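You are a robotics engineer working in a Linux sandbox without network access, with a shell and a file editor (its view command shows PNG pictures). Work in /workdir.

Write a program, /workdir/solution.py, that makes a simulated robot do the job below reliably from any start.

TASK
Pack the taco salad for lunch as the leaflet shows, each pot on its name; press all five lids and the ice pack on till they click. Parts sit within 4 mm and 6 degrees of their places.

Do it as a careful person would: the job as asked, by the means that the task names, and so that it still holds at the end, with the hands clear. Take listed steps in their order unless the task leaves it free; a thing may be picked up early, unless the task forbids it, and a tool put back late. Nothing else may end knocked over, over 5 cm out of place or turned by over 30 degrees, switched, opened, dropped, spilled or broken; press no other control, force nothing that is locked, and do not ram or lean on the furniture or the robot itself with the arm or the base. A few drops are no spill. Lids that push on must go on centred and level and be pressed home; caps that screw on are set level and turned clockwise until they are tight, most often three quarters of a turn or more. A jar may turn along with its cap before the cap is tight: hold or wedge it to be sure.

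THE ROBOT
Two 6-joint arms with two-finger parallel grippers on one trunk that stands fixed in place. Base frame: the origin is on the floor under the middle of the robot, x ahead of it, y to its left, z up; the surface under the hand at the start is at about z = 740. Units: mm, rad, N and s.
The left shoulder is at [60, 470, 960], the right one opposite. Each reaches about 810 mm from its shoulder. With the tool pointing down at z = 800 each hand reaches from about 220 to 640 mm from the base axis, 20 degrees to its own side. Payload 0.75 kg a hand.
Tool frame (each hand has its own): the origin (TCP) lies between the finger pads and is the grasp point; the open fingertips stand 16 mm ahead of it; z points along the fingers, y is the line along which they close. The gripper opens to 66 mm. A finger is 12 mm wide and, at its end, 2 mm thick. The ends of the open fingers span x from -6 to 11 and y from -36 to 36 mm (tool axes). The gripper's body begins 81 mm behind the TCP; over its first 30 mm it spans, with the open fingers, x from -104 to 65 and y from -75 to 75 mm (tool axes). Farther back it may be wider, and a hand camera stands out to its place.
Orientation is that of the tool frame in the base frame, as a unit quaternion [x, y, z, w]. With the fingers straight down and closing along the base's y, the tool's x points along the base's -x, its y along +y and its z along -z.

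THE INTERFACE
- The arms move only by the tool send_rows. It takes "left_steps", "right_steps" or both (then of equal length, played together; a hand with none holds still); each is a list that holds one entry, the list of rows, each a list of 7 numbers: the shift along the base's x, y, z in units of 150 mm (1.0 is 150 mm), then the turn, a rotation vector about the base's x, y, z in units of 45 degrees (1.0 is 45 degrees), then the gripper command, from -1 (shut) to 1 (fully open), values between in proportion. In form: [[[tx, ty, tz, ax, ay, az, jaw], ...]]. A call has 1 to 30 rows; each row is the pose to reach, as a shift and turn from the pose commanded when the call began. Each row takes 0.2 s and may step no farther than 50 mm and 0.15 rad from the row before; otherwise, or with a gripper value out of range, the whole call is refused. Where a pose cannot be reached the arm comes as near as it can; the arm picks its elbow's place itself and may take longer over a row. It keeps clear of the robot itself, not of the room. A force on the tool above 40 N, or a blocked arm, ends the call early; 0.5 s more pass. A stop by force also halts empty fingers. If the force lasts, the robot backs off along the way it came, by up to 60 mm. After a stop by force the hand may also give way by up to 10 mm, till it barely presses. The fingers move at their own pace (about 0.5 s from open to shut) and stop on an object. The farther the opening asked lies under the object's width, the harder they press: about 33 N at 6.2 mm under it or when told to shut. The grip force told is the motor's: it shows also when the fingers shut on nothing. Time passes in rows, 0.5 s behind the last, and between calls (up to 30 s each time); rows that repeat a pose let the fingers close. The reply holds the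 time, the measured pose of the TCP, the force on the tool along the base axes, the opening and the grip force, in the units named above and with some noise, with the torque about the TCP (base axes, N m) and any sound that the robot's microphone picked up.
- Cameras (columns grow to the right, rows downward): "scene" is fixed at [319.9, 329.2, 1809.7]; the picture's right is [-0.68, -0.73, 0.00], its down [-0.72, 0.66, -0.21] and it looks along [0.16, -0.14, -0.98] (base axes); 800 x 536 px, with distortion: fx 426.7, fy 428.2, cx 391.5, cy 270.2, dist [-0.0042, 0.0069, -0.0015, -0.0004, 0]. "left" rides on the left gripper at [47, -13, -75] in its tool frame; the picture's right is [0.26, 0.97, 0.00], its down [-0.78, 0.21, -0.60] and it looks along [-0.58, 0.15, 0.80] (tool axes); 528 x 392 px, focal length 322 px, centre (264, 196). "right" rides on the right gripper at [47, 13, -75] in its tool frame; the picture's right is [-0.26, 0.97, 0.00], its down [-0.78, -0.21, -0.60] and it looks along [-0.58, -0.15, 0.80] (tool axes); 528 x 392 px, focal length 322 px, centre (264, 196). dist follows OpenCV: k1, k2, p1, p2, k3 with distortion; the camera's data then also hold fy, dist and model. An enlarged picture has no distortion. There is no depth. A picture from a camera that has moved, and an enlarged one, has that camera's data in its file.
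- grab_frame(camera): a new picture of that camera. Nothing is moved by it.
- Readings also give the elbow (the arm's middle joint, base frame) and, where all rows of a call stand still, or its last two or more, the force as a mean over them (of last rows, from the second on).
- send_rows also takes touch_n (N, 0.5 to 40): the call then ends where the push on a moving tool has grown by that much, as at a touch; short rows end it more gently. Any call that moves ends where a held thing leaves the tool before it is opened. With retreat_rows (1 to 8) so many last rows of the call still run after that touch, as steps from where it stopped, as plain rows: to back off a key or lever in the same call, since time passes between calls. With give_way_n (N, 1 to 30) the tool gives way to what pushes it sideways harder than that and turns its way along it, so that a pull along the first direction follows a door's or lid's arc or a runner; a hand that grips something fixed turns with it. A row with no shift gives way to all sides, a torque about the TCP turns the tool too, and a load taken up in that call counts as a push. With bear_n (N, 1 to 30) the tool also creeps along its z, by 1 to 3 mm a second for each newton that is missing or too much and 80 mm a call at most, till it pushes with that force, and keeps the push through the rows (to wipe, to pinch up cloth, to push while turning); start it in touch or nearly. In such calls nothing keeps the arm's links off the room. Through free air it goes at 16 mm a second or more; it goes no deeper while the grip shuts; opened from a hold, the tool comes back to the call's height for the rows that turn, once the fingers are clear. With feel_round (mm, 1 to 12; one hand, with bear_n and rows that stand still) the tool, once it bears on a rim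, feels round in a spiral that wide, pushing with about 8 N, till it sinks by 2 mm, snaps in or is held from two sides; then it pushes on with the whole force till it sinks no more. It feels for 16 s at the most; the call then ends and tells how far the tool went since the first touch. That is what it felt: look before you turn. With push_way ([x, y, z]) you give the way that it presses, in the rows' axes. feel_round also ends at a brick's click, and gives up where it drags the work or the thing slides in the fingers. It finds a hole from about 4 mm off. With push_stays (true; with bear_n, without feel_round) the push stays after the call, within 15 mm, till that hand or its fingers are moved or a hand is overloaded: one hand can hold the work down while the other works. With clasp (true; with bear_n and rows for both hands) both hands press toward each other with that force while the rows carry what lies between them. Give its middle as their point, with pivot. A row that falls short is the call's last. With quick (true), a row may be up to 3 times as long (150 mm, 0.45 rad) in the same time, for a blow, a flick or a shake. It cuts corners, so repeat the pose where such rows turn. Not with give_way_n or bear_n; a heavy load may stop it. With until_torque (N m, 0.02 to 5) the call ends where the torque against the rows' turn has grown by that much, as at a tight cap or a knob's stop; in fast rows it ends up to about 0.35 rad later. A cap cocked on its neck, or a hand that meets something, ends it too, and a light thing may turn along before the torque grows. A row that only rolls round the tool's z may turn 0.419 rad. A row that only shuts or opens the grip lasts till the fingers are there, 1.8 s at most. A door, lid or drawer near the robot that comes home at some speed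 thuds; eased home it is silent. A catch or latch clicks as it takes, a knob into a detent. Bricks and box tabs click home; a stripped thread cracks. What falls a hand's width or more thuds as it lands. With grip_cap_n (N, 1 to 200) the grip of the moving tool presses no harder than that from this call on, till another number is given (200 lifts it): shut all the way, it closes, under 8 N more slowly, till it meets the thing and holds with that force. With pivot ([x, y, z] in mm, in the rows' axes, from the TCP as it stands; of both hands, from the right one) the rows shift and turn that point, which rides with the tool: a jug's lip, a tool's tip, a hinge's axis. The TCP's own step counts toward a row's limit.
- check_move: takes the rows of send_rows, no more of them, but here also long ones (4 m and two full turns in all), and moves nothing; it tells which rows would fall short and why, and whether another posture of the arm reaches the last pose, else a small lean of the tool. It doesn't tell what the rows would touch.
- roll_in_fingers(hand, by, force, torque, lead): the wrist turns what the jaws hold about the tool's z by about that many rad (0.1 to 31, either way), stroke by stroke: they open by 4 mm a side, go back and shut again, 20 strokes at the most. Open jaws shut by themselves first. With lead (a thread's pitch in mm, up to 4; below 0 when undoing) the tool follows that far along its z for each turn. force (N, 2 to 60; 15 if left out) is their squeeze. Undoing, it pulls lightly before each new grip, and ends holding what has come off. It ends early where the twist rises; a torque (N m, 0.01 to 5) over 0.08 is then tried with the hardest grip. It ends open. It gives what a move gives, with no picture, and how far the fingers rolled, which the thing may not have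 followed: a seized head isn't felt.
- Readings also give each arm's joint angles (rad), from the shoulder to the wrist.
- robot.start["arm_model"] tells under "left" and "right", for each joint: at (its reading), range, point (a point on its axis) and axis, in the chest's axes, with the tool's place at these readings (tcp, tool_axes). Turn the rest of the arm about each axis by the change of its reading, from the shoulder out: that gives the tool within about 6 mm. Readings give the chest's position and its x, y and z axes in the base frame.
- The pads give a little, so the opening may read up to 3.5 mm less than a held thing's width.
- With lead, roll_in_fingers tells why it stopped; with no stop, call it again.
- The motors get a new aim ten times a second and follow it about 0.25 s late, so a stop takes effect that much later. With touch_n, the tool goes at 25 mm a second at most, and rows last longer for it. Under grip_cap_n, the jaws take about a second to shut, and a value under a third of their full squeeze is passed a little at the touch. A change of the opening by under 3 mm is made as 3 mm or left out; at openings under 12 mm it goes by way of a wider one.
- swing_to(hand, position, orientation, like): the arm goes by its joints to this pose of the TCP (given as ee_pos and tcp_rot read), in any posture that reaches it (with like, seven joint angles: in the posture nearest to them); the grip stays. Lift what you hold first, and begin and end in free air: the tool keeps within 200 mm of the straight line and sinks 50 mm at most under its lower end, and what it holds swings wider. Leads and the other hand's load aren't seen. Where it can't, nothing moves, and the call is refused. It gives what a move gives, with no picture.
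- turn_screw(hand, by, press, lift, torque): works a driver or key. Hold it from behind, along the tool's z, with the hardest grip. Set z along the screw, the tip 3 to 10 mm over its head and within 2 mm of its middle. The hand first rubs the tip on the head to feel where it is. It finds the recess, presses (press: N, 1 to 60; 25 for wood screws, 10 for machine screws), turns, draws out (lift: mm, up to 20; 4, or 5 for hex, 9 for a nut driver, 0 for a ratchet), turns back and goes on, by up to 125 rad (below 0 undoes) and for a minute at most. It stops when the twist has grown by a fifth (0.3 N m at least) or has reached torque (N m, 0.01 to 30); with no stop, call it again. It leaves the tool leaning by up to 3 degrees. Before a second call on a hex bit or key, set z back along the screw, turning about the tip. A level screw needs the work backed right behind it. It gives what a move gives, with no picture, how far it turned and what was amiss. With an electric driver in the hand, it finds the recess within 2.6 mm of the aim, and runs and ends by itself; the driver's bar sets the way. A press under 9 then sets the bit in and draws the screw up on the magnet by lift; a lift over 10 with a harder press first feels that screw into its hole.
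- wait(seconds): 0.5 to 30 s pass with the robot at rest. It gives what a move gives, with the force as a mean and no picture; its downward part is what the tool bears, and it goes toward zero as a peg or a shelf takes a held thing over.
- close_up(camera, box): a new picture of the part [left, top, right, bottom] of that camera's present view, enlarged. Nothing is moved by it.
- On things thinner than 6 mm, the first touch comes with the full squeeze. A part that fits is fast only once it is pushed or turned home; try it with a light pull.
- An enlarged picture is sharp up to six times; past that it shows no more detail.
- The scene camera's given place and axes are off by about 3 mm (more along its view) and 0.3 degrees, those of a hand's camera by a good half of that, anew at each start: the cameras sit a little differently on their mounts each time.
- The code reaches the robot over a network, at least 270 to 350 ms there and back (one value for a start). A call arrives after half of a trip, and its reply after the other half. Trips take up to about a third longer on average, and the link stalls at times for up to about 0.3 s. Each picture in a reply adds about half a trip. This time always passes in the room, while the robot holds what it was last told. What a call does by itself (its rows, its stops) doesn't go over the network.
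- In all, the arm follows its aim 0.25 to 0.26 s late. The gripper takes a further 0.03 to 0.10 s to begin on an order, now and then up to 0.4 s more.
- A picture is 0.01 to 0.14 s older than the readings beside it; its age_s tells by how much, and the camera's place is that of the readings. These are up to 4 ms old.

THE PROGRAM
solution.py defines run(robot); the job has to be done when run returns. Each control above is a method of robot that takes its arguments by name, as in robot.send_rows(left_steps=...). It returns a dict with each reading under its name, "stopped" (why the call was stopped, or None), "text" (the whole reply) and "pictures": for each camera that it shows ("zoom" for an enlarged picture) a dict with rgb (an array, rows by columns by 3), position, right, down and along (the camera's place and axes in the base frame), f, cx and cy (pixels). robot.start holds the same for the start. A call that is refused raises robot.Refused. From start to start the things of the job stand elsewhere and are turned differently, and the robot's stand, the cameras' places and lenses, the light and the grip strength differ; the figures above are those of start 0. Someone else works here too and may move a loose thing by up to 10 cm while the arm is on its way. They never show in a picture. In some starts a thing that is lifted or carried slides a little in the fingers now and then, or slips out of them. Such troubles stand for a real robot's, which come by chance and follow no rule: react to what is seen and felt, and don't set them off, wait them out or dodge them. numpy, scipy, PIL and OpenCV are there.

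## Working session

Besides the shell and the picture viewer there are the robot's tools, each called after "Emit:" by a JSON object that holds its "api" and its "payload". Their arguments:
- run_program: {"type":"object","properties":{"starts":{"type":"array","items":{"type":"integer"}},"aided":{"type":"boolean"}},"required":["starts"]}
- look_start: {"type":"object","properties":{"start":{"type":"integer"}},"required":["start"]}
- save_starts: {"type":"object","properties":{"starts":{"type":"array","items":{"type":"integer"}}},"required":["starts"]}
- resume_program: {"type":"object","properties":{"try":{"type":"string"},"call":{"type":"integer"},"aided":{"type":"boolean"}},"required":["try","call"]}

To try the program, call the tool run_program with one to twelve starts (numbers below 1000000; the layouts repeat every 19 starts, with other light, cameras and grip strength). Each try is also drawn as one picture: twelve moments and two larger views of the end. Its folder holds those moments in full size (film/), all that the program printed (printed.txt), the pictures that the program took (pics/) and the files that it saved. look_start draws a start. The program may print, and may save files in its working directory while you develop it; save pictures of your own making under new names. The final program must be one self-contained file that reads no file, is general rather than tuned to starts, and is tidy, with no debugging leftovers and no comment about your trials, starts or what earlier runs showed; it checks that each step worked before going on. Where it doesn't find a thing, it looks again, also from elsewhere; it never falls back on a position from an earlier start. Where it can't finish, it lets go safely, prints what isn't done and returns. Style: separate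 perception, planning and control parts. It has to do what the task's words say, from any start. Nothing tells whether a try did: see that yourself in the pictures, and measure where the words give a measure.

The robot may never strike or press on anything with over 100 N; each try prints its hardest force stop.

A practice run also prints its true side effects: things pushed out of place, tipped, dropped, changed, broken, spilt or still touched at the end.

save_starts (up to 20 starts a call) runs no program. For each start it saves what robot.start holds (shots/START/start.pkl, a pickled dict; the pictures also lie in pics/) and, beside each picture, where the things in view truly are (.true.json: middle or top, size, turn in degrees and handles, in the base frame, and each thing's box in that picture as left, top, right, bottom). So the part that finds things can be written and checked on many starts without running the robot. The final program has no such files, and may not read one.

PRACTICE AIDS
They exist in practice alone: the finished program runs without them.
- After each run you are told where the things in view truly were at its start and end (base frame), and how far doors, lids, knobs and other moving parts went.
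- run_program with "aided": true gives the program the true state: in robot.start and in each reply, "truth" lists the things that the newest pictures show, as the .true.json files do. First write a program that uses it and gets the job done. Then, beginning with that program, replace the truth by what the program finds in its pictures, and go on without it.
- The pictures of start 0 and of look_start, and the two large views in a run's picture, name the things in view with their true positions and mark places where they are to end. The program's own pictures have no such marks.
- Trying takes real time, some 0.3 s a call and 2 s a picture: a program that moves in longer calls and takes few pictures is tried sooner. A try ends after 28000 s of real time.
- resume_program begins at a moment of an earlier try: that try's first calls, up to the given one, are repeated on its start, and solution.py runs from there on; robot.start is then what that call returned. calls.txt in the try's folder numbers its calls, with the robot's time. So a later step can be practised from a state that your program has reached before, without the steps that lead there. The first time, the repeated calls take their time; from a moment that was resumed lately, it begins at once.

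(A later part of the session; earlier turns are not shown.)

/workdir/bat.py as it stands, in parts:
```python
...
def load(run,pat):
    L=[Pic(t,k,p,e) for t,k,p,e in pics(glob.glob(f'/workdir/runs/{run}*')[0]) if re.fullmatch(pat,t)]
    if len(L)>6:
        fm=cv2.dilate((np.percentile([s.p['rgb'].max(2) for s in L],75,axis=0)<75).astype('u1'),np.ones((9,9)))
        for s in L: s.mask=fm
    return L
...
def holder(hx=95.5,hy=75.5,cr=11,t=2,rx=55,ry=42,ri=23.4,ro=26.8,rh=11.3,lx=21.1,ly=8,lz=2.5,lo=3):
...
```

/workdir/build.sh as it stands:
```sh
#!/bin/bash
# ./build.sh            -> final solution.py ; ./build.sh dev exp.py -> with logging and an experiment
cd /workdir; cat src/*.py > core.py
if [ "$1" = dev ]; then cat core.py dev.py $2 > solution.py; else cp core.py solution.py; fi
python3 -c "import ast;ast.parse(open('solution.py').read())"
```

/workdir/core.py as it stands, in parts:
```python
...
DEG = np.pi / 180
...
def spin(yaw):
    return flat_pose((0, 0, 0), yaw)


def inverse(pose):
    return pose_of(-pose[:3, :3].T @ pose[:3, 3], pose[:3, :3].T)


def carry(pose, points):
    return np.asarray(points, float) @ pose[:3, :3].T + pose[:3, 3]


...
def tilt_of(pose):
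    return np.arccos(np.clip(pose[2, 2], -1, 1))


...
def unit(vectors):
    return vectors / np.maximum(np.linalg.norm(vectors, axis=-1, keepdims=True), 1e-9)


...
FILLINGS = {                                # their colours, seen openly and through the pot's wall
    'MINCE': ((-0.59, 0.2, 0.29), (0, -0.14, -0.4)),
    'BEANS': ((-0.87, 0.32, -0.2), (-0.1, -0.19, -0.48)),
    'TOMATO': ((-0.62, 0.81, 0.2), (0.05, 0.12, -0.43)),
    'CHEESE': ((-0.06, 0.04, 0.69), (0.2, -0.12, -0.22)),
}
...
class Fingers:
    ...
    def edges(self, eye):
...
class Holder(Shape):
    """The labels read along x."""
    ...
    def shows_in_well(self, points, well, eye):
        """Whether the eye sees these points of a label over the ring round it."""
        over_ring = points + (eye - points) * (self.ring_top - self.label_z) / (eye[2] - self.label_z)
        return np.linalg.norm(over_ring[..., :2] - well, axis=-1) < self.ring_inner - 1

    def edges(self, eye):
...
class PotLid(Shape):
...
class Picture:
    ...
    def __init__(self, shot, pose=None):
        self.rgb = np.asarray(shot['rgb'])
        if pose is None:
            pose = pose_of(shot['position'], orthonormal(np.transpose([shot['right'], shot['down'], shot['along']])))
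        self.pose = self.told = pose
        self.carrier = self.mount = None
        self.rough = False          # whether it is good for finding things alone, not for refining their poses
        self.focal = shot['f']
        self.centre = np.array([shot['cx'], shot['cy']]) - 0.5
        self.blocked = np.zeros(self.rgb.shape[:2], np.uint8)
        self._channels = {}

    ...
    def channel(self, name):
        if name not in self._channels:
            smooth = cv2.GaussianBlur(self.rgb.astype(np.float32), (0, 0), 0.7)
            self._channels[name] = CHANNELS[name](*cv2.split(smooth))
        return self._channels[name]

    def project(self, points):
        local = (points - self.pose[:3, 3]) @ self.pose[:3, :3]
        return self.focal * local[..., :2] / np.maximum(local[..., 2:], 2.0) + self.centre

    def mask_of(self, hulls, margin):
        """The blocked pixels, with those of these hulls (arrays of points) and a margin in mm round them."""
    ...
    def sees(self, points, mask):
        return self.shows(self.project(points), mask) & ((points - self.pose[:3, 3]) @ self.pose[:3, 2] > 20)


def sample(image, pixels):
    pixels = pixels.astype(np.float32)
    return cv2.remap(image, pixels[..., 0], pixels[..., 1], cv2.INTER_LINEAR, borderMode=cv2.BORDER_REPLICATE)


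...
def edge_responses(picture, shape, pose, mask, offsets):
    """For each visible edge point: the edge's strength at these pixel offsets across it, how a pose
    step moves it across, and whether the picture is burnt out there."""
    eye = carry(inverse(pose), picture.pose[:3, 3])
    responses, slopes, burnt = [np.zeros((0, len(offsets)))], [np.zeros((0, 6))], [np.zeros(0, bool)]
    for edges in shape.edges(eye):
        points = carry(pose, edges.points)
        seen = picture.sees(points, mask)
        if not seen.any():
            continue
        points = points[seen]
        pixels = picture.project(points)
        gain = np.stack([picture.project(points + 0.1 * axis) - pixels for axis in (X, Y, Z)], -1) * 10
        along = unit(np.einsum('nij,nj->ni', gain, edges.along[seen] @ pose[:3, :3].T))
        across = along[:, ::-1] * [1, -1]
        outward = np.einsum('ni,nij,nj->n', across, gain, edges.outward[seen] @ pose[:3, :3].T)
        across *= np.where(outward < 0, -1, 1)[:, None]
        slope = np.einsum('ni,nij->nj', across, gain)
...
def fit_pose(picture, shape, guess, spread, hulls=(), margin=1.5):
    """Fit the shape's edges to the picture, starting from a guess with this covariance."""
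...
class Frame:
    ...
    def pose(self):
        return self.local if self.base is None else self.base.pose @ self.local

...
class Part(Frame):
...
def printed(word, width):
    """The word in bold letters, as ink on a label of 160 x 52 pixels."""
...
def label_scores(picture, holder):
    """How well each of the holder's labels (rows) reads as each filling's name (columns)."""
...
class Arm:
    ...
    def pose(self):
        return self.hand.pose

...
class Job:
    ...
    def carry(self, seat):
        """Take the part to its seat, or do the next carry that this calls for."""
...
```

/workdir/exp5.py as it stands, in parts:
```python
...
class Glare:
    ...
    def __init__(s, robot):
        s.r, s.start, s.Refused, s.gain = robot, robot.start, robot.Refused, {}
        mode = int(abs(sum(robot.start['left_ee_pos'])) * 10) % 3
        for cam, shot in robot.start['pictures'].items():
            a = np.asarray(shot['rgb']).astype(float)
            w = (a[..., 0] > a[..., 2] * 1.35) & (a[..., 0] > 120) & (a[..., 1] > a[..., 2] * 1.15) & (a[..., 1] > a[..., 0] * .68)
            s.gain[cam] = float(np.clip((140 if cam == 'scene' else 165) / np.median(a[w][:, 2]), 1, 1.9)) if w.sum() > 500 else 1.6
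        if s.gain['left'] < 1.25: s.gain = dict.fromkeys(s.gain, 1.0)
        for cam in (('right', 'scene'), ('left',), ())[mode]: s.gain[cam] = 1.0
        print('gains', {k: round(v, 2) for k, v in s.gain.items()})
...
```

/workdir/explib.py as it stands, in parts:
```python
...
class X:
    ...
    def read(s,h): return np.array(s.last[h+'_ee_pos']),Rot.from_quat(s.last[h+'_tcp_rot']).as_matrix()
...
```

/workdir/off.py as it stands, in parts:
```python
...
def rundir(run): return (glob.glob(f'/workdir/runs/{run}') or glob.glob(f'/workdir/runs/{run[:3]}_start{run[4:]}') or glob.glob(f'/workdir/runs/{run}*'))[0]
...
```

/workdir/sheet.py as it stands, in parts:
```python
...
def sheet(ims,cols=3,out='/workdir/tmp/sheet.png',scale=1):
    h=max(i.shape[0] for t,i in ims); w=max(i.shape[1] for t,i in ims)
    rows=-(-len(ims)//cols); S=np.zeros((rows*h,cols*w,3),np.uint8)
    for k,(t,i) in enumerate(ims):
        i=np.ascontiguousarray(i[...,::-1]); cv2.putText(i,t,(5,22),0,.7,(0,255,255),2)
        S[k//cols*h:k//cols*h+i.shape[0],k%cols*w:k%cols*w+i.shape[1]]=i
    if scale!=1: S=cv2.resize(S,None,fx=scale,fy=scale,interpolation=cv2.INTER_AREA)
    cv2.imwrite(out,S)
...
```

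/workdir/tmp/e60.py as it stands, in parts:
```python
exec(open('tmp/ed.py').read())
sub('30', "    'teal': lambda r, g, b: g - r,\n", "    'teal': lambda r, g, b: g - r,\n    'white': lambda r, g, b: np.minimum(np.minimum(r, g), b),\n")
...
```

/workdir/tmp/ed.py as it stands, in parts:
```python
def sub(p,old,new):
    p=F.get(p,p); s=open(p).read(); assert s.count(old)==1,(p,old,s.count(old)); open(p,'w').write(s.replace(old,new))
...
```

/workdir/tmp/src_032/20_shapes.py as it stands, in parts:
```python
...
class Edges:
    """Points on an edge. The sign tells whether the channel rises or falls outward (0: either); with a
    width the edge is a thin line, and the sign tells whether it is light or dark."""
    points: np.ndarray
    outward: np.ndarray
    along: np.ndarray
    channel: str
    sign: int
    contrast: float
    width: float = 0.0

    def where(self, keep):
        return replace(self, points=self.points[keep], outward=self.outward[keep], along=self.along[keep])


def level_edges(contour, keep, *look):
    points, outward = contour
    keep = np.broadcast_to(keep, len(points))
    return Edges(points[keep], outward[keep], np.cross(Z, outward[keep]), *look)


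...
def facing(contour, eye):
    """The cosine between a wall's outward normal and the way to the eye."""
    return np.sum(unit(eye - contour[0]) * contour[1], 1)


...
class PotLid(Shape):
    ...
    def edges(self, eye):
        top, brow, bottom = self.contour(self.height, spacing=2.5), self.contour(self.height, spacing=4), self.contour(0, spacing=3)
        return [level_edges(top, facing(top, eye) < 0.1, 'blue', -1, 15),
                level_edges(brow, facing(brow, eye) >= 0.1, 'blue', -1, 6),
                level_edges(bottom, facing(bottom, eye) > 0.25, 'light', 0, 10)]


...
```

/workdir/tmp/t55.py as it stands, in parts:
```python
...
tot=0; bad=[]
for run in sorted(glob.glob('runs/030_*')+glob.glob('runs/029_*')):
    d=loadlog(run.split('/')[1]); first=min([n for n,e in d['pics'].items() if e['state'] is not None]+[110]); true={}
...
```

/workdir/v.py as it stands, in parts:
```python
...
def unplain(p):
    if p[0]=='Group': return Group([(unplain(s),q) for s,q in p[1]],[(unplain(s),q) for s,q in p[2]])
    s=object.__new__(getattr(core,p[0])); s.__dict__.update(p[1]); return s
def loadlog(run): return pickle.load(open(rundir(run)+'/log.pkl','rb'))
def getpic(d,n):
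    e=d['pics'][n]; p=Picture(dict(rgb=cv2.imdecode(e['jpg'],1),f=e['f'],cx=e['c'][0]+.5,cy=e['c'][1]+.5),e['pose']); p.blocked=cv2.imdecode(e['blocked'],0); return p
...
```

View /workdir/tmp/sheet.png

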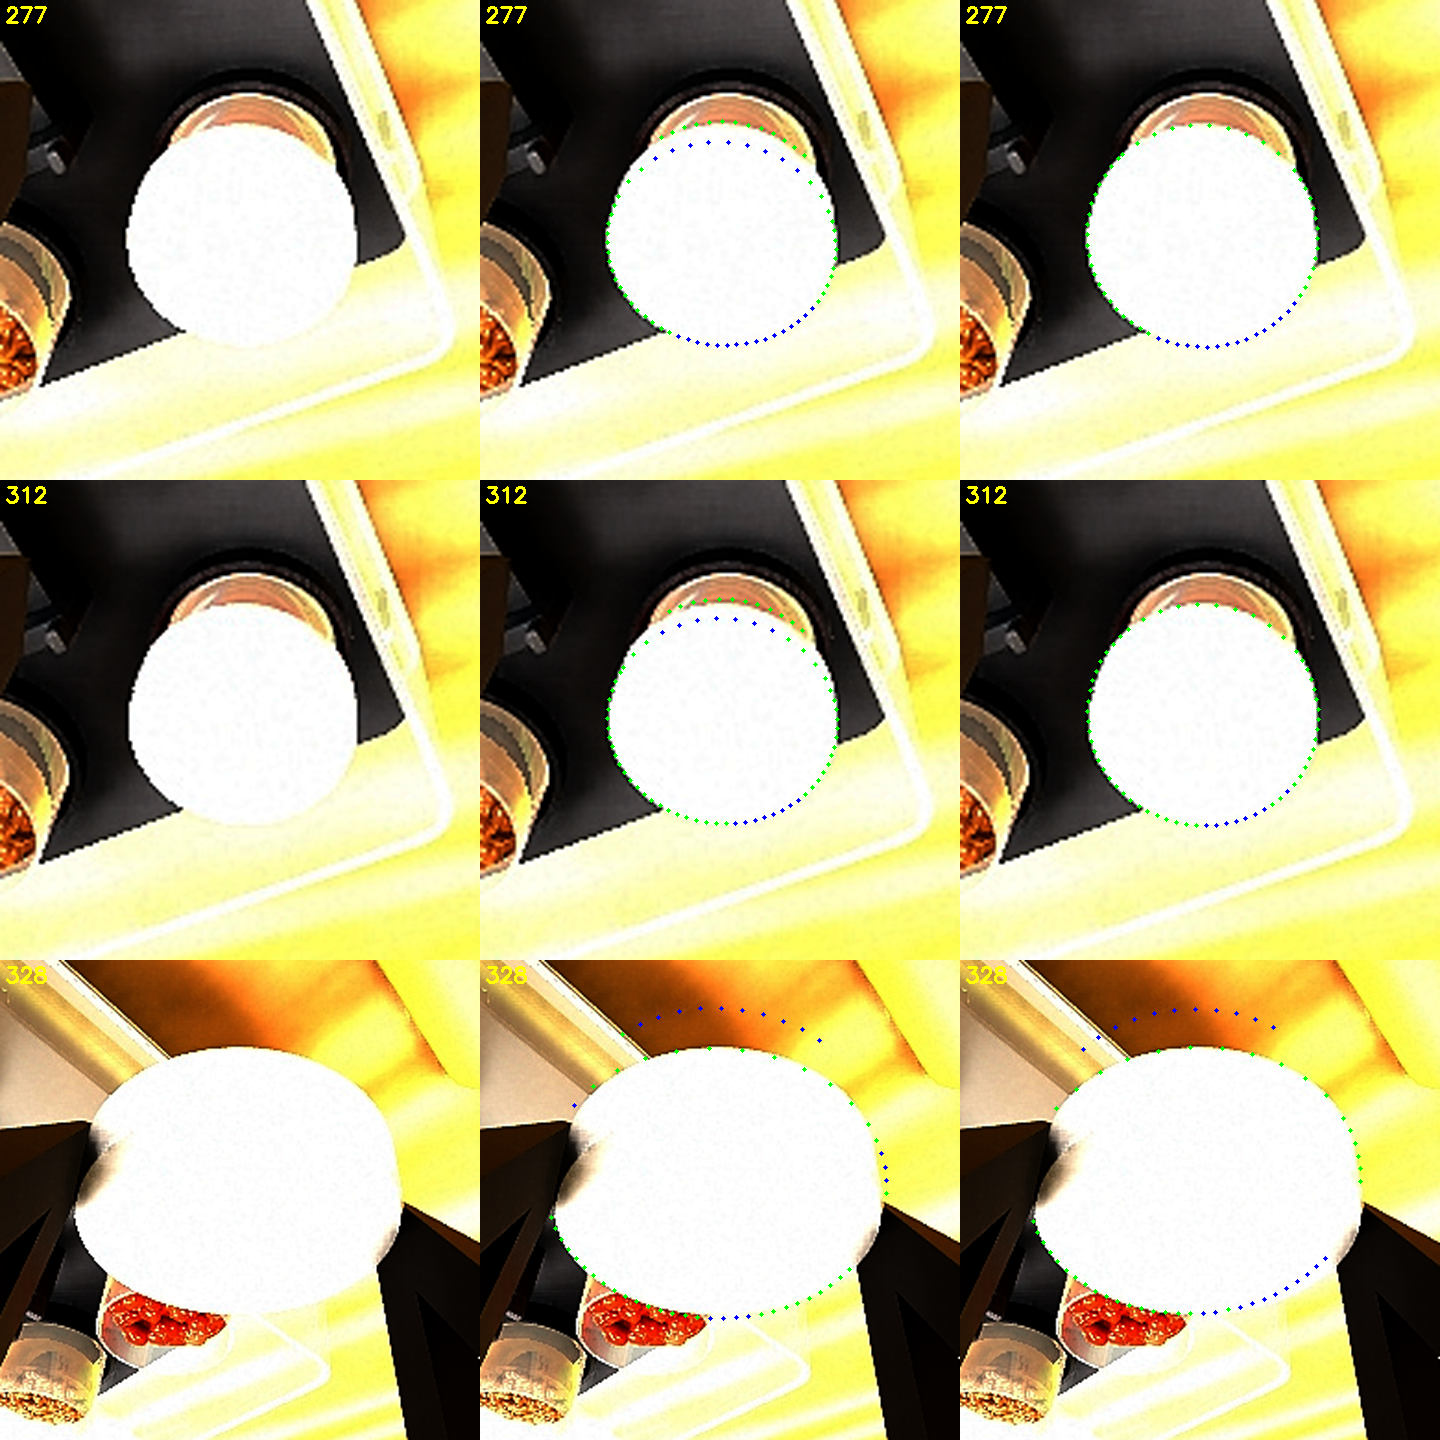

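```bash
cd /workdir && cat > tmp/t60.py <<'E'
from v import *
import collections
rows=[]
for r in sorted(glob.glob('runs/030_*')+glob.glob('runs/032_*')+glob.glob('runs/034_*')+glob.glob('runs/0*_start57')):
    try: d=pickle.load(open(r+'/log.pkl','rb'))
    except Exception: continue
    acc=collections.defaultdict(list); done=set()
    for f in d['fits']:
        if f[1]!='pot lid' or f[0] in done or not d['pics'][f[0]]['state'] or d['pics'][f[0]]['f']!=d['pics'][f[0]]['f']: continue
        done.add(f[0]); p=getpic(d,f[0])
        if p.rgb.shape[1]>600 or f[7]<20: continue
        e=PotLid().edges(carry(inverse(f[6]),p.pose[:3,3]))[2]
        P=carry(f[6],e.points+Z*6); P=P[p.sees(P,p.mask_of(f[5],1.5))]
        side=np.median(sample(p.channel('white'),p.project(P)[None])) if len(P)>4 else np.nan
        acc[d['pics'][f[0]]['state']['side']].append(((p.rgb[...,0]>=250).mean(),(p.rgb[...,1]>=250).mean(),side))
    for s,a in acc.items():
        a=np.array(a); rows.append((np.median(a[:,0]),r[5:],s,len(a),np.percentile(a[:,0],[5,50,95]),np.percentile(a[:,1],[5,50,95]),np.nanpercentile(a[:,2],[25,50,90]).round()))
for x in sorted(rows,key=lambda x:-x[0])[:26]: print(*x[1:])
E
timeout 550 ./r tmp/t60.py 2>/dev/null
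```

```text
034_start164 left 49 [ 0.42  0.56  0.63] [ 0.29  0.51  0.6 ] [ 170.  194.  252.]
034_start152 left 44 [ 0.36  0.52  0.6 ] [ 0.25  0.37  0.49] [ 183.  199.  229.]
034_start161 left 402 [ 0.41  0.5   0.59] [ 0.38  0.46  0.55] [ 183.  248.  254.]
034_start154 right 35 [ 0.38  0.49  0.68] [ 0.17  0.33  0.52] [ 189.  210.  252.]
030_start122 left 2 [ 0.42  0.46  0.49] [ 0.1   0.14  0.17] [ 156.  156.  156.]
034_start160 right 32 [ 0.28  0.45  0.54] [ 0.17  0.28  0.38] [ 186.  235.  255.]
034_start153 left 36 [ 0.27  0.44  0.55] [ 0.15  0.28  0.38] [ 182.  196.  227.]
034_start160 left 12 [ 0.33  0.36  0.53] [ 0.26  0.31  0.36] [ 178.  186.  211.]
034_start158 right 30 [ 0.17  0.36  0.47] [ 0.07  0.15  0.2 ] [ 169.  215.  255.]
021_start57 left 40 [ 0.05  0.16  0.31] [ 0.01  0.09  0.19] [ 138.  152.  175.]
030_start127 right 34 [ 0.01  0.08  0.19] [ 0.    0.02  0.09] [ 164.  175.  204.]
032_start131 right 36 [ 0.01  0.08  0.22] [ 0.    0.01  0.08] [ 179.  193.  215.]
032_start151 left 36 [ 0.    0.03  0.14] [ 0.    0.    0.02] [ 107.  122.  186.]
032_start148 right 37 [ 0.    0.02  0.07] [ 0.    0.    0.04] [ 124.  137.  165.]
030_start127 left 2 [ 0.    0.01  0.02] [ 0.01  0.01  0.01] [ 156.  156.  156.]
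032_start151 right 16 [ 0.    0.01  0.1 ] [ 0.    0.    0.05] [ 157.  180.  195.]
032_start145 left 11 [ 0.    0.01  0.06] [ 0.    0.    0.02] [  88.  104.  122.]
034_start154 left 10 [ 0.    0.    0.01] [ 0.  0.  0.] [ 79.  90.  99.]
030_start132 left 36 [ 0.    0.    0.07] [ 0.    0.    0.06] [ 122.  154.  222.]
030_start123 right 9 [ 0.    0.    0.01] [ 0.  0.  0.] [  99.  109.  116.]
030_start123 left 27 [ 0.    0.    0.01] [ 0.  0.  0.] [ 100.  110.  119.]
034_start158 left 22 [ 0.  0.  0.] [ 0.  0.  0.] [  87.   96.  106.]
030_start134 right 12 [ 0.    0.    0.05] [ 0.  0.  0.] [ 125.  139.  158.]
030_start126 left 18 [ 0.    0.    0.01] [ 0.  0.  0.] [  84.  108.  125.]
030_start133 right 8 [ 0.  0.  0.] [ 0.    0.    0.01] [ 158.  187.  198.]
030_start117 left 36 [ 0.  0.  0.] [ 0.  0.  0.] [ 101.  108.  123.]
```

```bash
cd /workdir && grep -n "def label_scores" -B22 -A50 src/40_finding.py; grep -E "see holder" runs/034_start151/trace.txt | head -8 | cut -c1-140
```

```text
100-
101-
102-def front_edge(view):
103-    """The x of the table's near edge, or None if the view does not show it."""
104-    points = table_grid(TABLE, 4)
105-    points = points[:, np.abs(points[0, :, 1]) < 250]
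106-    seen = view.sees(points, view.blocked)
107-    wood = seen & (sample(colour_likeness(view, (0, 0, 0)), view.project(points)) > 0.3)
108-    rows = np.flatnonzero(wood.sum(1) > 0.55 * seen.sum(1))
109-    shown = len(rows) and rows[-1] + 3 < len(points) and seen[rows[-1] + 3].mean() > 0.5
110-    return points[rows[-1], 0, 0] if shown else None
111-
112-
113-def printed(word, width):
114-    """The word in bold letters, as ink on a label of 160 x 52 pixels."""
115-    ink = cv2.putText(np.zeros((80, 360), np.uint8), word, (10, 60), cv2.FONT_HERSHEY_SIMPLEX, 2, 255, 8)
116-    left, top, length, height = cv2.boundingRect(ink)
117-    scale = width / length
118-    warp = np.array([[scale, 0, 80 - scale * (left + length / 2)], [0, scale, 26 - scale * (top + height / 2)]])
119-    return cv2.GaussianBlur(cv2.warpAffine(ink.astype(np.float32), warp, (160, 52)), (0, 0), 2)
120-
121-
122:def label_scores(picture, holder):
123-    """How well each of the holder's labels (rows) reads as each filling's name (columns)."""
124-    pose = holder.pose
125-    x, y = np.meshgrid(np.arange(-20, 20, 0.25), np.arange(6.5, -6.5, -0.25))
126-    scores = np.zeros((4, 4))
127-    for row, well in enumerate(Holder.wells):
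128-        points = np.dstack([x + well[0], y + well[1] + Holder.label_shift, np.full_like(x, Holder.label_z)])
129-        shown = holder.shape.shows_in_well(points, well, carry(inverse(pose), picture.pose[:3, 3]))
130-        shown &= picture.sees(carry(pose, points), picture.blocked)
131-        if shown.mean() > 0.5:
132-            light = sample(picture.channel('light'), picture.project(carry(pose, points)))[shown]
133-            for column, word in enumerate(FILLINGS):
134-                inks = [np.roll(printed(word, width), shift, 1)[shown] for width in range(136, 157, 4) for shift in (-3, 0, 3)]
135-                scores[row, column] = max(unit(ink - ink.mean()) @ unit(light.mean() - light) for ink in inks)
136-    return scores
137-
138-
139-def read_names(scores):
140-    """The name on each of the holder's labels, from their scores in several pictures."""
141-    means = np.sum(scores, 0) / np.maximum(np.count_nonzero(scores, 0), 1)
142-    order = max(itertools.permutations(range(4)), key=lambda order: means[range(4), order].sum())
143-    if np.sort(means[range(4), order])[1] < 0.45:
144-        raise Trouble('the labels on the holder cannot be read')
145-    return [list(FILLINGS)[index] for index in order]
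   #24 see holder True *223/253 223/253 [ 0.7 -5.8 -0.9 -1.5 -0.2 -1.9] -> [678.4 404.7 740.0 y-90 t0.0]
   #24 see holder True *223/253 223/253 [-0.   0.   0.1 -0.  -0.  -0. ] -> [678.4 404.7 740.0 y-90 t0.0]
   #26 see holder True *222/240 222/240 [ 0.3  0.4  0.8 -0.  -0.   0. ] -> [678.3 404.8 740.0 y-90 t0.0]
   #26 see holder True *222/240 222/240 [-0.  -0.   0.2 -0.  -0.   0. ] -> [678.3 404.8 740.0 y-90 t0.0]
   #29 see holder True *225/237 [ 0.2  0.4 -0.1  0.2  0.3  0.1] -> [678.5 404.7 740.0 y-90 t0.0]
   #29 see holder True *224/237 [ 0.   0.   0.1  0.1  0.2  0. ] -> [678.5 404.7 740.0 y-90 t0.0]
   #31 see holder True *253/280 254/280 [ 0.2  0.4  1.4  0.   0.1 -0.2] -> [677.9 405.1 740.0 y-90 t0.0]
   #31 see holder True *252/280 253/280 [-0.2  0.1  0.3 -0.   0.1 -0.1] -> [677.8 405.3 740.0 y-90 t0.0]
```

```bash
cd /workdir && cat > tmp/t61.py <<'E'
from v import *
ims=[]
for run in sys.argv[1:]:
    d=loadlog(run); seen={}
    first=int([l for l in open(rundir(run)+'/trace.txt') if l.startswith('STEP') and 'calibrate' in l][0].split()[1][1:])
    for f in d['fits']:
        if f[1]=='holder' and d['pics'][f[0]]['state'] and f[0]>first and f[7]>100 and d['pics'][f[0]]['jpg'] is not None: seen[f[0]]=f
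    R=[]; rows=[]
    for n in sorted(seen)[:4]:
        p=getpic(d,n); p.pose=seen[n][9]; h=Part('holder',Holder()); h.local=seen[n][6]
        R.append(label_scores(p,h))
        x,y=np.meshgrid(np.arange(-22,22,.25),np.arange(8,-8,-.25))
        rows.append(np.hstack([sample(p.rgb,p.project(carry(h.pose,np.dstack([x+w[0],y+w[1]+3,x*0+2.8])))) for w in Holder.wells]))
    m=np.sum(R,0)/np.maximum(np.count_nonzero(R,0),1); print(run,np.diag(m),np.max(m-np.eye(4),1)); ims.append((run,np.vstack(rows)))
sheet(ims,2)
E
./r tmp/t61.py 034_151 034_161 034_162 034_164 034_153 034_152
```

```text
034_151 [ 0.43  0.34  0.36  0.35] [ 0.28  0.22  0.15  0.19]
034_161 [ 0.78  0.76  0.82  0.84] [ 0.62  0.56  0.53  0.51]
034_162 [ 0.42  0.22  0.34  0.31] [ 0.28  0.15  0.14  0.18]
034_164 [ 0.75  0.6   0.75  0.79] [ 0.57  0.44  0.43  0.5 ]
034_153 [ 0.81  0.75  0.83  0.81] [ 0.64  0.58  0.54  0.53]
034_152 [ 0.75  0.69  0.73  0.74] [ 0.58  0.54  0.42  0.47]
```

View /workdir/tmp/sheet.png

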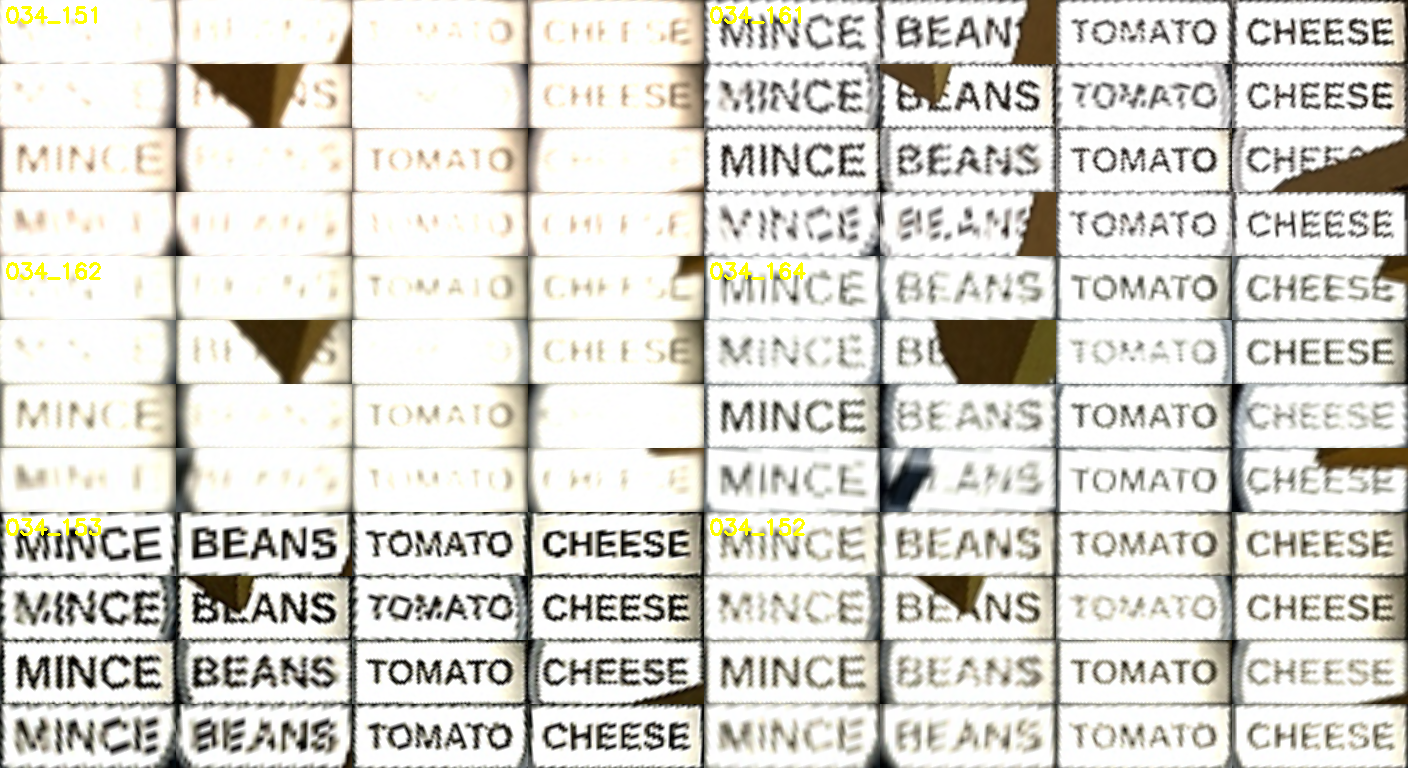

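```bash
cd /workdir && cat > tmp/t62.py <<'E'
from v import *
import core
def strokes(image, shown):
    w=shown.astype(np.float32)
    return (image - cv2.GaussianBlur(image*w,(0,0),SIG)/(cv2.GaussianBlur(w,(0,0),SIG)+1e-6))[shown]
INK={}
def scores2(picture, holder):
    pose = holder.pose
    x, y = np.meshgrid(np.arange(-20, 20, 0.25), np.arange(6.5, -6.5, -0.25))
    scores = np.zeros((4, 4))
    for row, well in enumerate(Holder.wells):
        points = np.dstack([x + well[0], y + well[1] + Holder.label_shift, np.full_like(x, Holder.label_z)])
        shown = holder.shape.shows_in_well(points, well, carry(inverse(pose), picture.pose[:3, 3]))
        shown &= picture.sees(carry(pose, points), picture.blocked)
        if shown.mean() > 0.5:
            light = strokes(sample(picture.channel('light'), picture.project(carry(pose, points))), shown)
            for column, word in enumerate(FILLINGS):
                inks = [strokes(np.roll(printed(word, width), shift, 1), shown) for width in range(136, 157, 4) for shift in (-3, 0, 3)]
                scores[row, column] = max(unit(ink) @ unit(-light) for ink in inks)
    return scores
SIG=6
for run in sys.argv[1:]:
    d=loadlog(run); seen={}
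    first=int([l for l in open(rundir(run)+'/trace.txt') if l.startswith('STEP') and 'calibrate' in l][0].split()[1][1:])
    for f in d['fits']:
        if f[1]=='holder' and d['pics'][f[0]]['state'] and f[0]>first and f[7]>100: seen[f[0]]=f
    out=[]
    for fn in (label_scores,scores2):
      for flip in (0,1):
        R=[]
        for n in sorted(seen)[:4]:
            p=getpic(d,n); p.pose=seen[n][9]; h=Part('holder',Holder()); h.local=seen[n][6]@spin(np.pi*flip)
            R.append(fn(p,h))
        m=np.sum(R,0)/np.maximum(np.count_nonzero(R,0),1)
        order = max(itertools.permutations(range(4)), key=lambda order: m[range(4), order].sum())
        out.append(f"{''.join(map(str,order))} {np.sort(m[range(4),order])[1]:.2f}" + ('' if flip else f" m{np.min(np.diag(m)-np.max(m-np.eye(4),1)):.2f}"))
    print(run,' | '.join(out))
E
timeout 500 ./r tmp/t62.py 034_151 034_161 034_162 034_164 034_153 034_152 032_151 032_131 032_140 032_145 030_122 030_127 030_117 032_137
```

```text
034_151 0123 0.35 m0.12 | 1320 -0.14 | 0123 0.37 m0.10 | 3120 0.08
034_161 0123 0.78 m0.15 | 2130 -0.17 | 0123 0.70 m0.27 | 3120 0.11
034_162 0123 0.31 m0.07 | 1320 -0.15 | 0123 0.37 m0.06 | 2310 0.05
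034_164 0123 0.75 m0.16 | 2310 -0.16 | 0123 0.65 m0.18 | 3210 0.09
034_153 0123 0.81 m0.17 | 1320 -0.17 | 0123 0.71 m0.23 | 2130 0.11
034_152 0123 0.73 m0.15 | 3120 -0.17 | 0123 0.66 m0.16 | 3210 0.10
032_151 0123 0.48 m0.12 | 3210 -0.17 | 0123 0.61 m0.16 | 3210 0.07
032_131 0123 0.70 m0.17 | 2130 -0.17 | 0123 0.68 m0.22 | 2130 0.11
032_140 0123 0.69 m0.13 | 3210 -0.21 | 0123 0.59 m0.28 | 1230 0.08
032_145 0123 0.74 m0.18 | 3210 -0.17 | 0123 0.70 m0.26 | 3210 0.09
030_122 0123 0.61 m0.13 | 1230 -0.18 | 0123 0.58 m0.15 | 3210 0.08
030_127 0123 0.68 m0.16 | 2130 -0.17 | 0123 0.70 m0.23 | 3210 0.09
030_117 0123 0.66 m0.17 | 2310 -0.19 | 0123 0.67 m0.21 | 3210 0.09
032_137 0123 0.73 m0.19 | 3120 -0.21 | 0123 0.70 m0.27 | 2013 0.11
```

```bash
cd /workdir && cat > tmp/e61.py <<'E'
exec(open('tmp/ed.py').read())
sub('40', "[1] < 0.45:", "[1] < 0.2:")
sub('20', """    width the edge is a thin line, and the sign tells whether it is light or dark.\"\"\"""", """    width the edge is a thin line, and the sign tells whether it is light or dark. A white crease lies
    between two white faces, so that an overexposed picture may not show it.\"\"\"""")
sub('20', "    width: float = 0.0\n\n    def where", "    width: float = 0.0\n    white_crease: bool = False\n\n    def where")
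sub('20', "level_edges(brow, facing(brow, eye) >= 0.1, 'blue', -1, 6),", "replace(level_edges(brow, facing(brow, eye) >= 0.1, 'blue', -1, 6), white_crease=True),")
sub('30', "        self.focal = shot['f']\n", "        self.overexposed = np.mean(self.rgb[..., 0] >= 250) > 0.3\n        self.focal = shot['f']\n")
sub('30', "        if not seen.any():\n", "        if not seen.any() or (edges.white_crease and picture.overexposed):\n")
E
python3 tmp/e61.py; grep -n "Picture(" src/*.py | cut -c1-200; sed -n 1,100p src/40_finding.py; grep -n "class Group" -A32 src/20_shapes.py
```

```text
src/40_finding.py:29:    view = Picture(dict(rgb=rgb, f=(eye[2] - TABLE) / SCAN_SCALE, cx=cx, cy=cy), pose_of(eye, LOOKING_DOWN))
src/40_finding.py:49:            pictures.append(Picture(robot.close_up(camera=camera, box=box)['pictures']['zoom']))
src/45_sight.py:30:    picture = Picture(arm.grab_frame(), HAND_CAMERA[arm.side])
src/45_sight.py:104:        picture = Picture(arm.grab_frame())
src/45_sight.py:116:        picture = Picture(robot.grab_frame(camera='scene')['pictures']['scene'])


# =====================================================================================================
# Perception: searching the table
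# =====================================================================================================

WORK_AREA = np.array([[200.0, -520], [860, 620]])
LOOKING_DOWN = np.array([[0, -1.0, 0], [-1, 0, 0], [0, 0, -1]])
SCAN_SCALE, SEARCH_SCALE = 0.8, 2.4         # mm a pixel
COLOUR_TOLERANCE = np.array([0.25, 0.15, 0.17])


def table_grid(z, scale):
    x, y = np.meshgrid(*(np.arange(high, low, -scale) for low, high in WORK_AREA.T), indexing='ij')
    return np.dstack([x, y, np.full_like(x, z)])


def view_from_above(pictures):
    """Pictures from one place, joined and turned as if the camera had looked straight down.
    Each is laid over those before it, with their exposure."""
    eye, points = pictures[0].pose[:3, 3], table_grid(TABLE, SCAN_SCALE)
    rgb, blocked = np.zeros(points.shape, np.uint8), np.ones(points.shape[:2], np.uint8)
    for picture in pictures:
        shown = picture.sees(points, picture.blocked) & pictures[0].sees(points, pictures[0].blocked)
        colours, overlap = sample(picture.rgb, picture.project(points)), shown & (blocked == 0)
        gain = (rgb[overlap].mean(0) + 1) / (colours[overlap].mean(0) + 1) if overlap.any() else 1
        rgb[shown], blocked[shown] = np.minimum(colours[shown] * gain, 255), 0
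    cy, cx = (WORK_AREA[1] - eye[:2]) / SCAN_SCALE + 0.5
    view = Picture(dict(rgb=rgb, f=(eye[2] - TABLE) / SCAN_SCALE, cx=cx, cy=cy), pose_of(eye, LOOKING_DOWN))
    view.blocked, view.rough = blocked, True
    return view


def scan_table(robot, camera, whole):
    """A sharp view from above of all that this picture shows of the table, made of enlarged pictures."""
    size = np.array(whole.rgb.shape[1::-1])
    grid = table_grid(TABLE, 50)
    grid = grid[whole.sees(grid, whole.blocked)]
    pixels = whole.project(grid)
    zoom = np.median((grid - whole.pose[:3, 3]) @ whole.pose[:3, 2]) / whole.focal / SCAN_SCALE
    tile = size / np.clip(zoom, 1, 5)
    low, span = pixels.min(0), np.maximum(np.ptp(pixels, axis=0) - tile, 0)
    counts = np.ceil(span / (0.94 * tile)).astype(int) + 1
    pictures = [whole]
    for corner in itertools.product(*map(np.linspace, low, low + span, counts)):
        corner = np.minimum(corner, size - tile)
        if np.any(np.all((pixels >= corner) & (pixels <= corner + tile), 1)):
            box = [int(value) for value in np.r_[corner, corner + tile]]
            pictures.append(Picture(robot.close_up(camera=camera, box=box)['pictures']['zoom']))
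            pictures[-1].pose = whole.pose @ inverse(whole.told) @ pictures[-1].told
    return view_from_above(pictures)


def colour_likeness(view, colour, scale=1):
    """How near each pixel is to this colour, which is given against that of the wooden table."""
    red, green, blue = cv2.split(np.log(cv2.GaussianBlur(view.rgb, (0, 0), 2) + np.float32(12)))
    colours = np.dstack([(red + green + blue) / 3, red - green, green - blue])
    wood = (view.blocked == 0) & np.all((colours > [4.1, 0.05, 0.15]) & (colours < [5.5, 0.45, 0.75]), -1)
    table = np.median(colours[wood][::20], 0) if wood.any() else np.array([4.85, 0.2, 0.4])
    tolerance = scale * (COLOUR_TOLERANCE + 0.15 * np.abs(colour))
    return 1 / (1 + np.sum(((colours - table - colour) / tolerance) ** 2, -1, dtype=np.float32) / 4) ** 2


def cross_grain(view):
    """How much each pixel looks like wood whose grain runs across that of the table."""
    wood = (cv2.erode(colour_likeness(view, (-0.1, 0, 0)), np.ones((5, 5))) > 0.2) & (view.blocked == 0)
    slopes = np.dstack(np.gradient(cv2.GaussianBlur(np.log(view.channel('light') + 12), (0, 0), 2))) / 0.008
    gentle = slopes[wood & (np.linalg.norm(slopes, axis=-1) < 2)]
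    along = np.linalg.eigh(gentle.T @ gentle)[1][:, 0]
    return np.minimum(np.abs(slopes @ along), 1) * wood


def likely_poses(view, shape, floor, hulls, lenient):
    """The few poses on this floor at which the view looks most like the part, leaving out these hulls.
    A part without a colour of its own is sought by its grain."""
    half, corner, height = shape.face
    points = table_grid(floor + height, SEARCH_SCALE)
    layers = [colour_likeness(view, colour, scale) for colour in (shape.colour, shape.sheen) if colour for scale in range(1, 2 + lenient)]
    layers, depth, gap = (layers, 22, 4) if layers else ([cross_grain(view)], 80, 16)
    hidden = 0.6 if isinstance(shape, Board) else 0.0       # a board may well go on under other things
    seen, pixels = view.sees(points, view.mask_of(hulls, 0)), view.project(points)
    layers = [np.where(seen, sample(cv2.blur(layer, (3, 3)), pixels), hidden) for layer in layers]
    reach = int((np.hypot(*half) + 3 * gap) / SEARCH_SCALE)
    patch = np.moveaxis(np.mgrid[reach:-reach - 1:-1, reach:-reach - 1:-1], 0, -1) * SEARCH_SCALE
    yaws = [0.0] if len(shape.turns) > 2 else np.arange(0, np.pi, 5 * DEG)
    scores = []
    for yaw in yaws:
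        outside = outline_distance(patch @ turn(Z * yaw)[:2, :2], half, corner)
        inner, outer = (outside < -1) & (outside > -depth), (outside > gap) & (outside < 2.75 * gap)
        template = inner / inner.sum() - outer / outer.sum()
        scores.append(np.max([cv2.filter2D(layer, -1, template, borderType=cv2.BORDER_CONSTANT) for layer in layers], 0))
    best, poses = np.max(scores, 0), []
    for _ in range(4):
        row, column = np.unravel_index(np.argmax(best), best.shape)
        if best[row, column] > 0.1:
            yaw = yaws[np.argmax([score[row, column] for score in scores])]
            poses.append((best[row, column], flat_pose([*points[row, column, :2], floor], yaw)))
        best[np.linalg.norm(points - points[row, column], axis=-1) < 1.2 * half[0]] = 0
    return poses

358:class Group(Shape):
359-    """Parts that may hide one another, and others that may hide them, as (shape, pose in the group's frame)."""
360-
361-    def __init__(self, members, bystanders=()):
362-        self.members, self.bystanders = members, list(bystanders)
363-
364-    def edges(self, eye):
365-        edges = []
366-        for index, (shape, pose) in enumerate(self.members):
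367-            others = self.members[:index] + self.members[index + 1:] + self.bystanders
368-            for edge in shape.edges(carry(inverse(pose), eye)):
369-                points = carry(pose, edge.points)
370-                rays = points[:, None] + unit(eye - points)[:, None] * np.arange(2, 60, 4)[:, None]
371-                seen = np.ones(len(points), bool)
372-                for other, place in others:
373-                    seen &= other.distance(carry(inverse(place), rays)).min(1) > 0
374-                edges.append(replace(edge, points=points, outward=edge.outward @ pose[:3, :3].T,
375-                                     along=edge.along @ pose[:3, :3].T).where(seen))
376-        return edges
```

```bash
cd /workdir && cat > tmp/t63.py <<'E'
from v import *
for run in sys.argv[1:]:
    d=loadlog(run); ns=[int(l.split()[0][1:]) for l in open(rundir(run)+'/trace.txt') if 'MISFIT inspect pot lid' in l][:7]
    for n in ns:
        p=getpic(d,n); out=[]
        for e in [f for f in d['fits'] if f[0]==n and f[1]=='pot lid']:
            p.pose=e[9]; sh=unplain(pickle.loads(e[2])); f=fit_pose(p,sh,e[3],e[4],e[5])
            out.append(f"{e[7]}/{e[8]} t{tilt_of(e[6])/DEG:.0f} -> {f.found}/{f.sought} t{tilt_of(f.pose)/DEG:.0f} dz{f.pose[2,3]-e[3][2,3]:.1f}")
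        print(run,n,p.overexposed,' | '.join(out))
E
timeout 300 ./r tmp/t63.py 034_161 034_164 034_158 034_160
```

```text
034_161 277 True 35/56 t0 -> 41/45 t0 dz0.8 | 31/54 t1 -> 40/45 t0 dz0.8 | 43/48 t11 -> 40/45 t2 dz1.6
034_161 312 True 41/63 t1 -> 47/50 t0 dz0.1 | 43/61 t2 -> 47/50 t0 dz0.1 | 57/58 t11 -> 47/50 t1 dz0.6
034_161 451 True 22/52 t6 -> 33/41 t6 dz2.4 | 27/52 t6 -> 33/41 t6 dz2.5 | 44/50 t11 -> 37/44 t3 dz2.9
034_161 506 True 47/66 t0 -> 55/57 t0 dz0.4 | 44/64 t1 -> 55/57 t1 dz0.5 | 61/62 t10 -> 55/57 t1 dz0.9
034_161 564 True 47/62 t1 -> 57/57 t1 dz0.4 | 46/64 t1 -> 57/57 t1 dz0.4 | 60/61 t9 -> 56/56 t2 dz1.2
034_161 601 True 35/55 t3 -> 42/47 t3 dz0.2 | 36/56 t4 -> 41/47 t3 dz0.2 | 47/51 t10 -> 42/47 t3 dz1.3
034_161 638 True 33/56 t1 -> 42/46 t0 dz-0.5 | 37/56 t2 -> 42/46 t0 dz-0.6 | 48/52 t10 -> 43/47 t2 dz0.2
034_164 369 True 58/66 t0 -> 55/57 t1 dz2.2 | 47/66 t1 -> 55/56 t1 dz2.3 | 60/60 t9 -> 56/57 t2 dz3.1
034_164 439 False 73/73 t0 -> 73/73 t0 dz0.4
034_164 522 True 47/73 t2 -> 56/58 t0 dz2.0 | 52/70 t1 -> 56/58 t1 dz2.6 | 63/70 t11 -> 56/58 t1 dz3.4
034_164 559 True 48/73 t2 -> 58/59 t0 dz2.6 | 45/72 t2 -> 58/59 t0 dz2.9 | 63/71 t10 -> 58/59 t1 dz3.7
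034_164 593 True 45/72 t1 -> 56/59 t1 dz2.4 | 45/72 t2 -> 56/59 t1 dz2.7 | 63/70 t10 -> 56/59 t1 dz3.7
034_164 633 True 49/72 t3 -> 57/58 t0 dz1.8 | 49/73 t3 -> 57/58 t1 dz2.2 | 63/70 t10 -> 57/58 t1 dz2.8
034_164 669 True 52/70 t1 -> 59/59 t0 dz3.0 | 46/73 t2 -> 59/59 t0 dz3.4 | 61/70 t11 -> 59/59 t1 dz4.3
034_158 286 True 72/74 t0 -> 58/58 t0 dz-0.3
034_158 347 True 52/68 t1 -> 57/57 t1 dz-0.7 | 53/68 t1 -> 57/57 t1 dz-0.7 | 60/60 t10 -> 57/57 t1 dz-0.6
034_158 390 False 64/70 t0 -> 65/70 t0 dz0.0 | 64/70 t0 -> 65/70 t0 dz-0.0 | 65/70 t0 -> 65/70 t0 dz-0.0
034_158 447 True 61/66 t0 -> 57/57 t0 dz0.2 | 61/66 t0 -> 57/57 t0 dz0.1 | 62/62 t9 -> 57/57 t1 dz0.5
034_158 504 False 48/60 t4 -> 48/60 t4 dz3.2 | 48/60 t5 -> 48/60 t5 dz3.8 | 61/61 t10 -> 60/60 t10 dz3.9
034_158 549 False 63/72 t0 -> 63/72 t0 dz-0.7 | 63/72 t0 -> 63/72 t0 dz-0.6 | 63/72 t1 -> 62/72 t1 dz-0.5
034_160 279 True 65/69 t1 -> 58/58 t1 dz1.1
034_160 337 True 59/65 t1 -> 56/56 t1 dz1.1 | 60/65 t1 -> 56/56 t1 dz1.2 | 61/61 t10 -> 58/58 t0 dz1.5
034_160 391 True 56/65 t0 -> 55/56 t0 dz2.1 | 54/67 t0 -> 55/56 t0 dz2.1 | 60/60 t10 -> 55/56 t1 dz2.6
034_160 444 True 52/67 t1 -> 56/56 t0 dz1.8 | 52/67 t1 -> 56/56 t0 dz1.8 | 61/61 t10 -> 56/56 t0 dz2.1
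034_160 485 True 61/70 t0 -> 51/56 t1 dz0.3 | 62/70 t0 -> 52/56 t1 dz0.5 | 60/71 t0 -> 53/58 t3 dz1.4
```

```bash
cd /workdir && sed -i 's/>= 250) > 0.3$/>= 250) > 0.2/' src/30_fitting.py && grep -n "overexposed =" src/30_fitting.py && grep -H "MISFIT inspect" runs/02[169]_*/trace.txt runs/03[02]_*/trace.txt | awk '{n++; h=$(NF-2); t=$NF; s=$(NF-4); if (t>4||s>3||(h>2.8 && $0~/pot lid/)) print} END{print n}' | sed 's/runs.//; s/.trace.txt: */ /' | cut -c1-110
```

```text
31:        self.overexposed = np.mean(self.rgb[..., 0] >= 250) > 0.2
026_start85 #718 MISFIT inspect tub lid side 3.9 height 9.2 turn 4.0
032_start152 #218 MISFIT inspect tomato pot side 6.6 height 4.8 turn 16.4
802
```

```bash
cd /workdir && sed -i "s/(('right', 'scene'), ('left',), ())\[mode\]/(('right', 'scene'), ('left', 'scene'), ('left', 'right'))[mode]/" exp5.py && grep -n "mode\]" exp5.py && ./build.sh dev exp5.py
```

```text
12:        for cam in (('right', 'scene'), ('left', 'scene'), ('left', 'right'))[mode]: s.gain[cam] = 1.0
```

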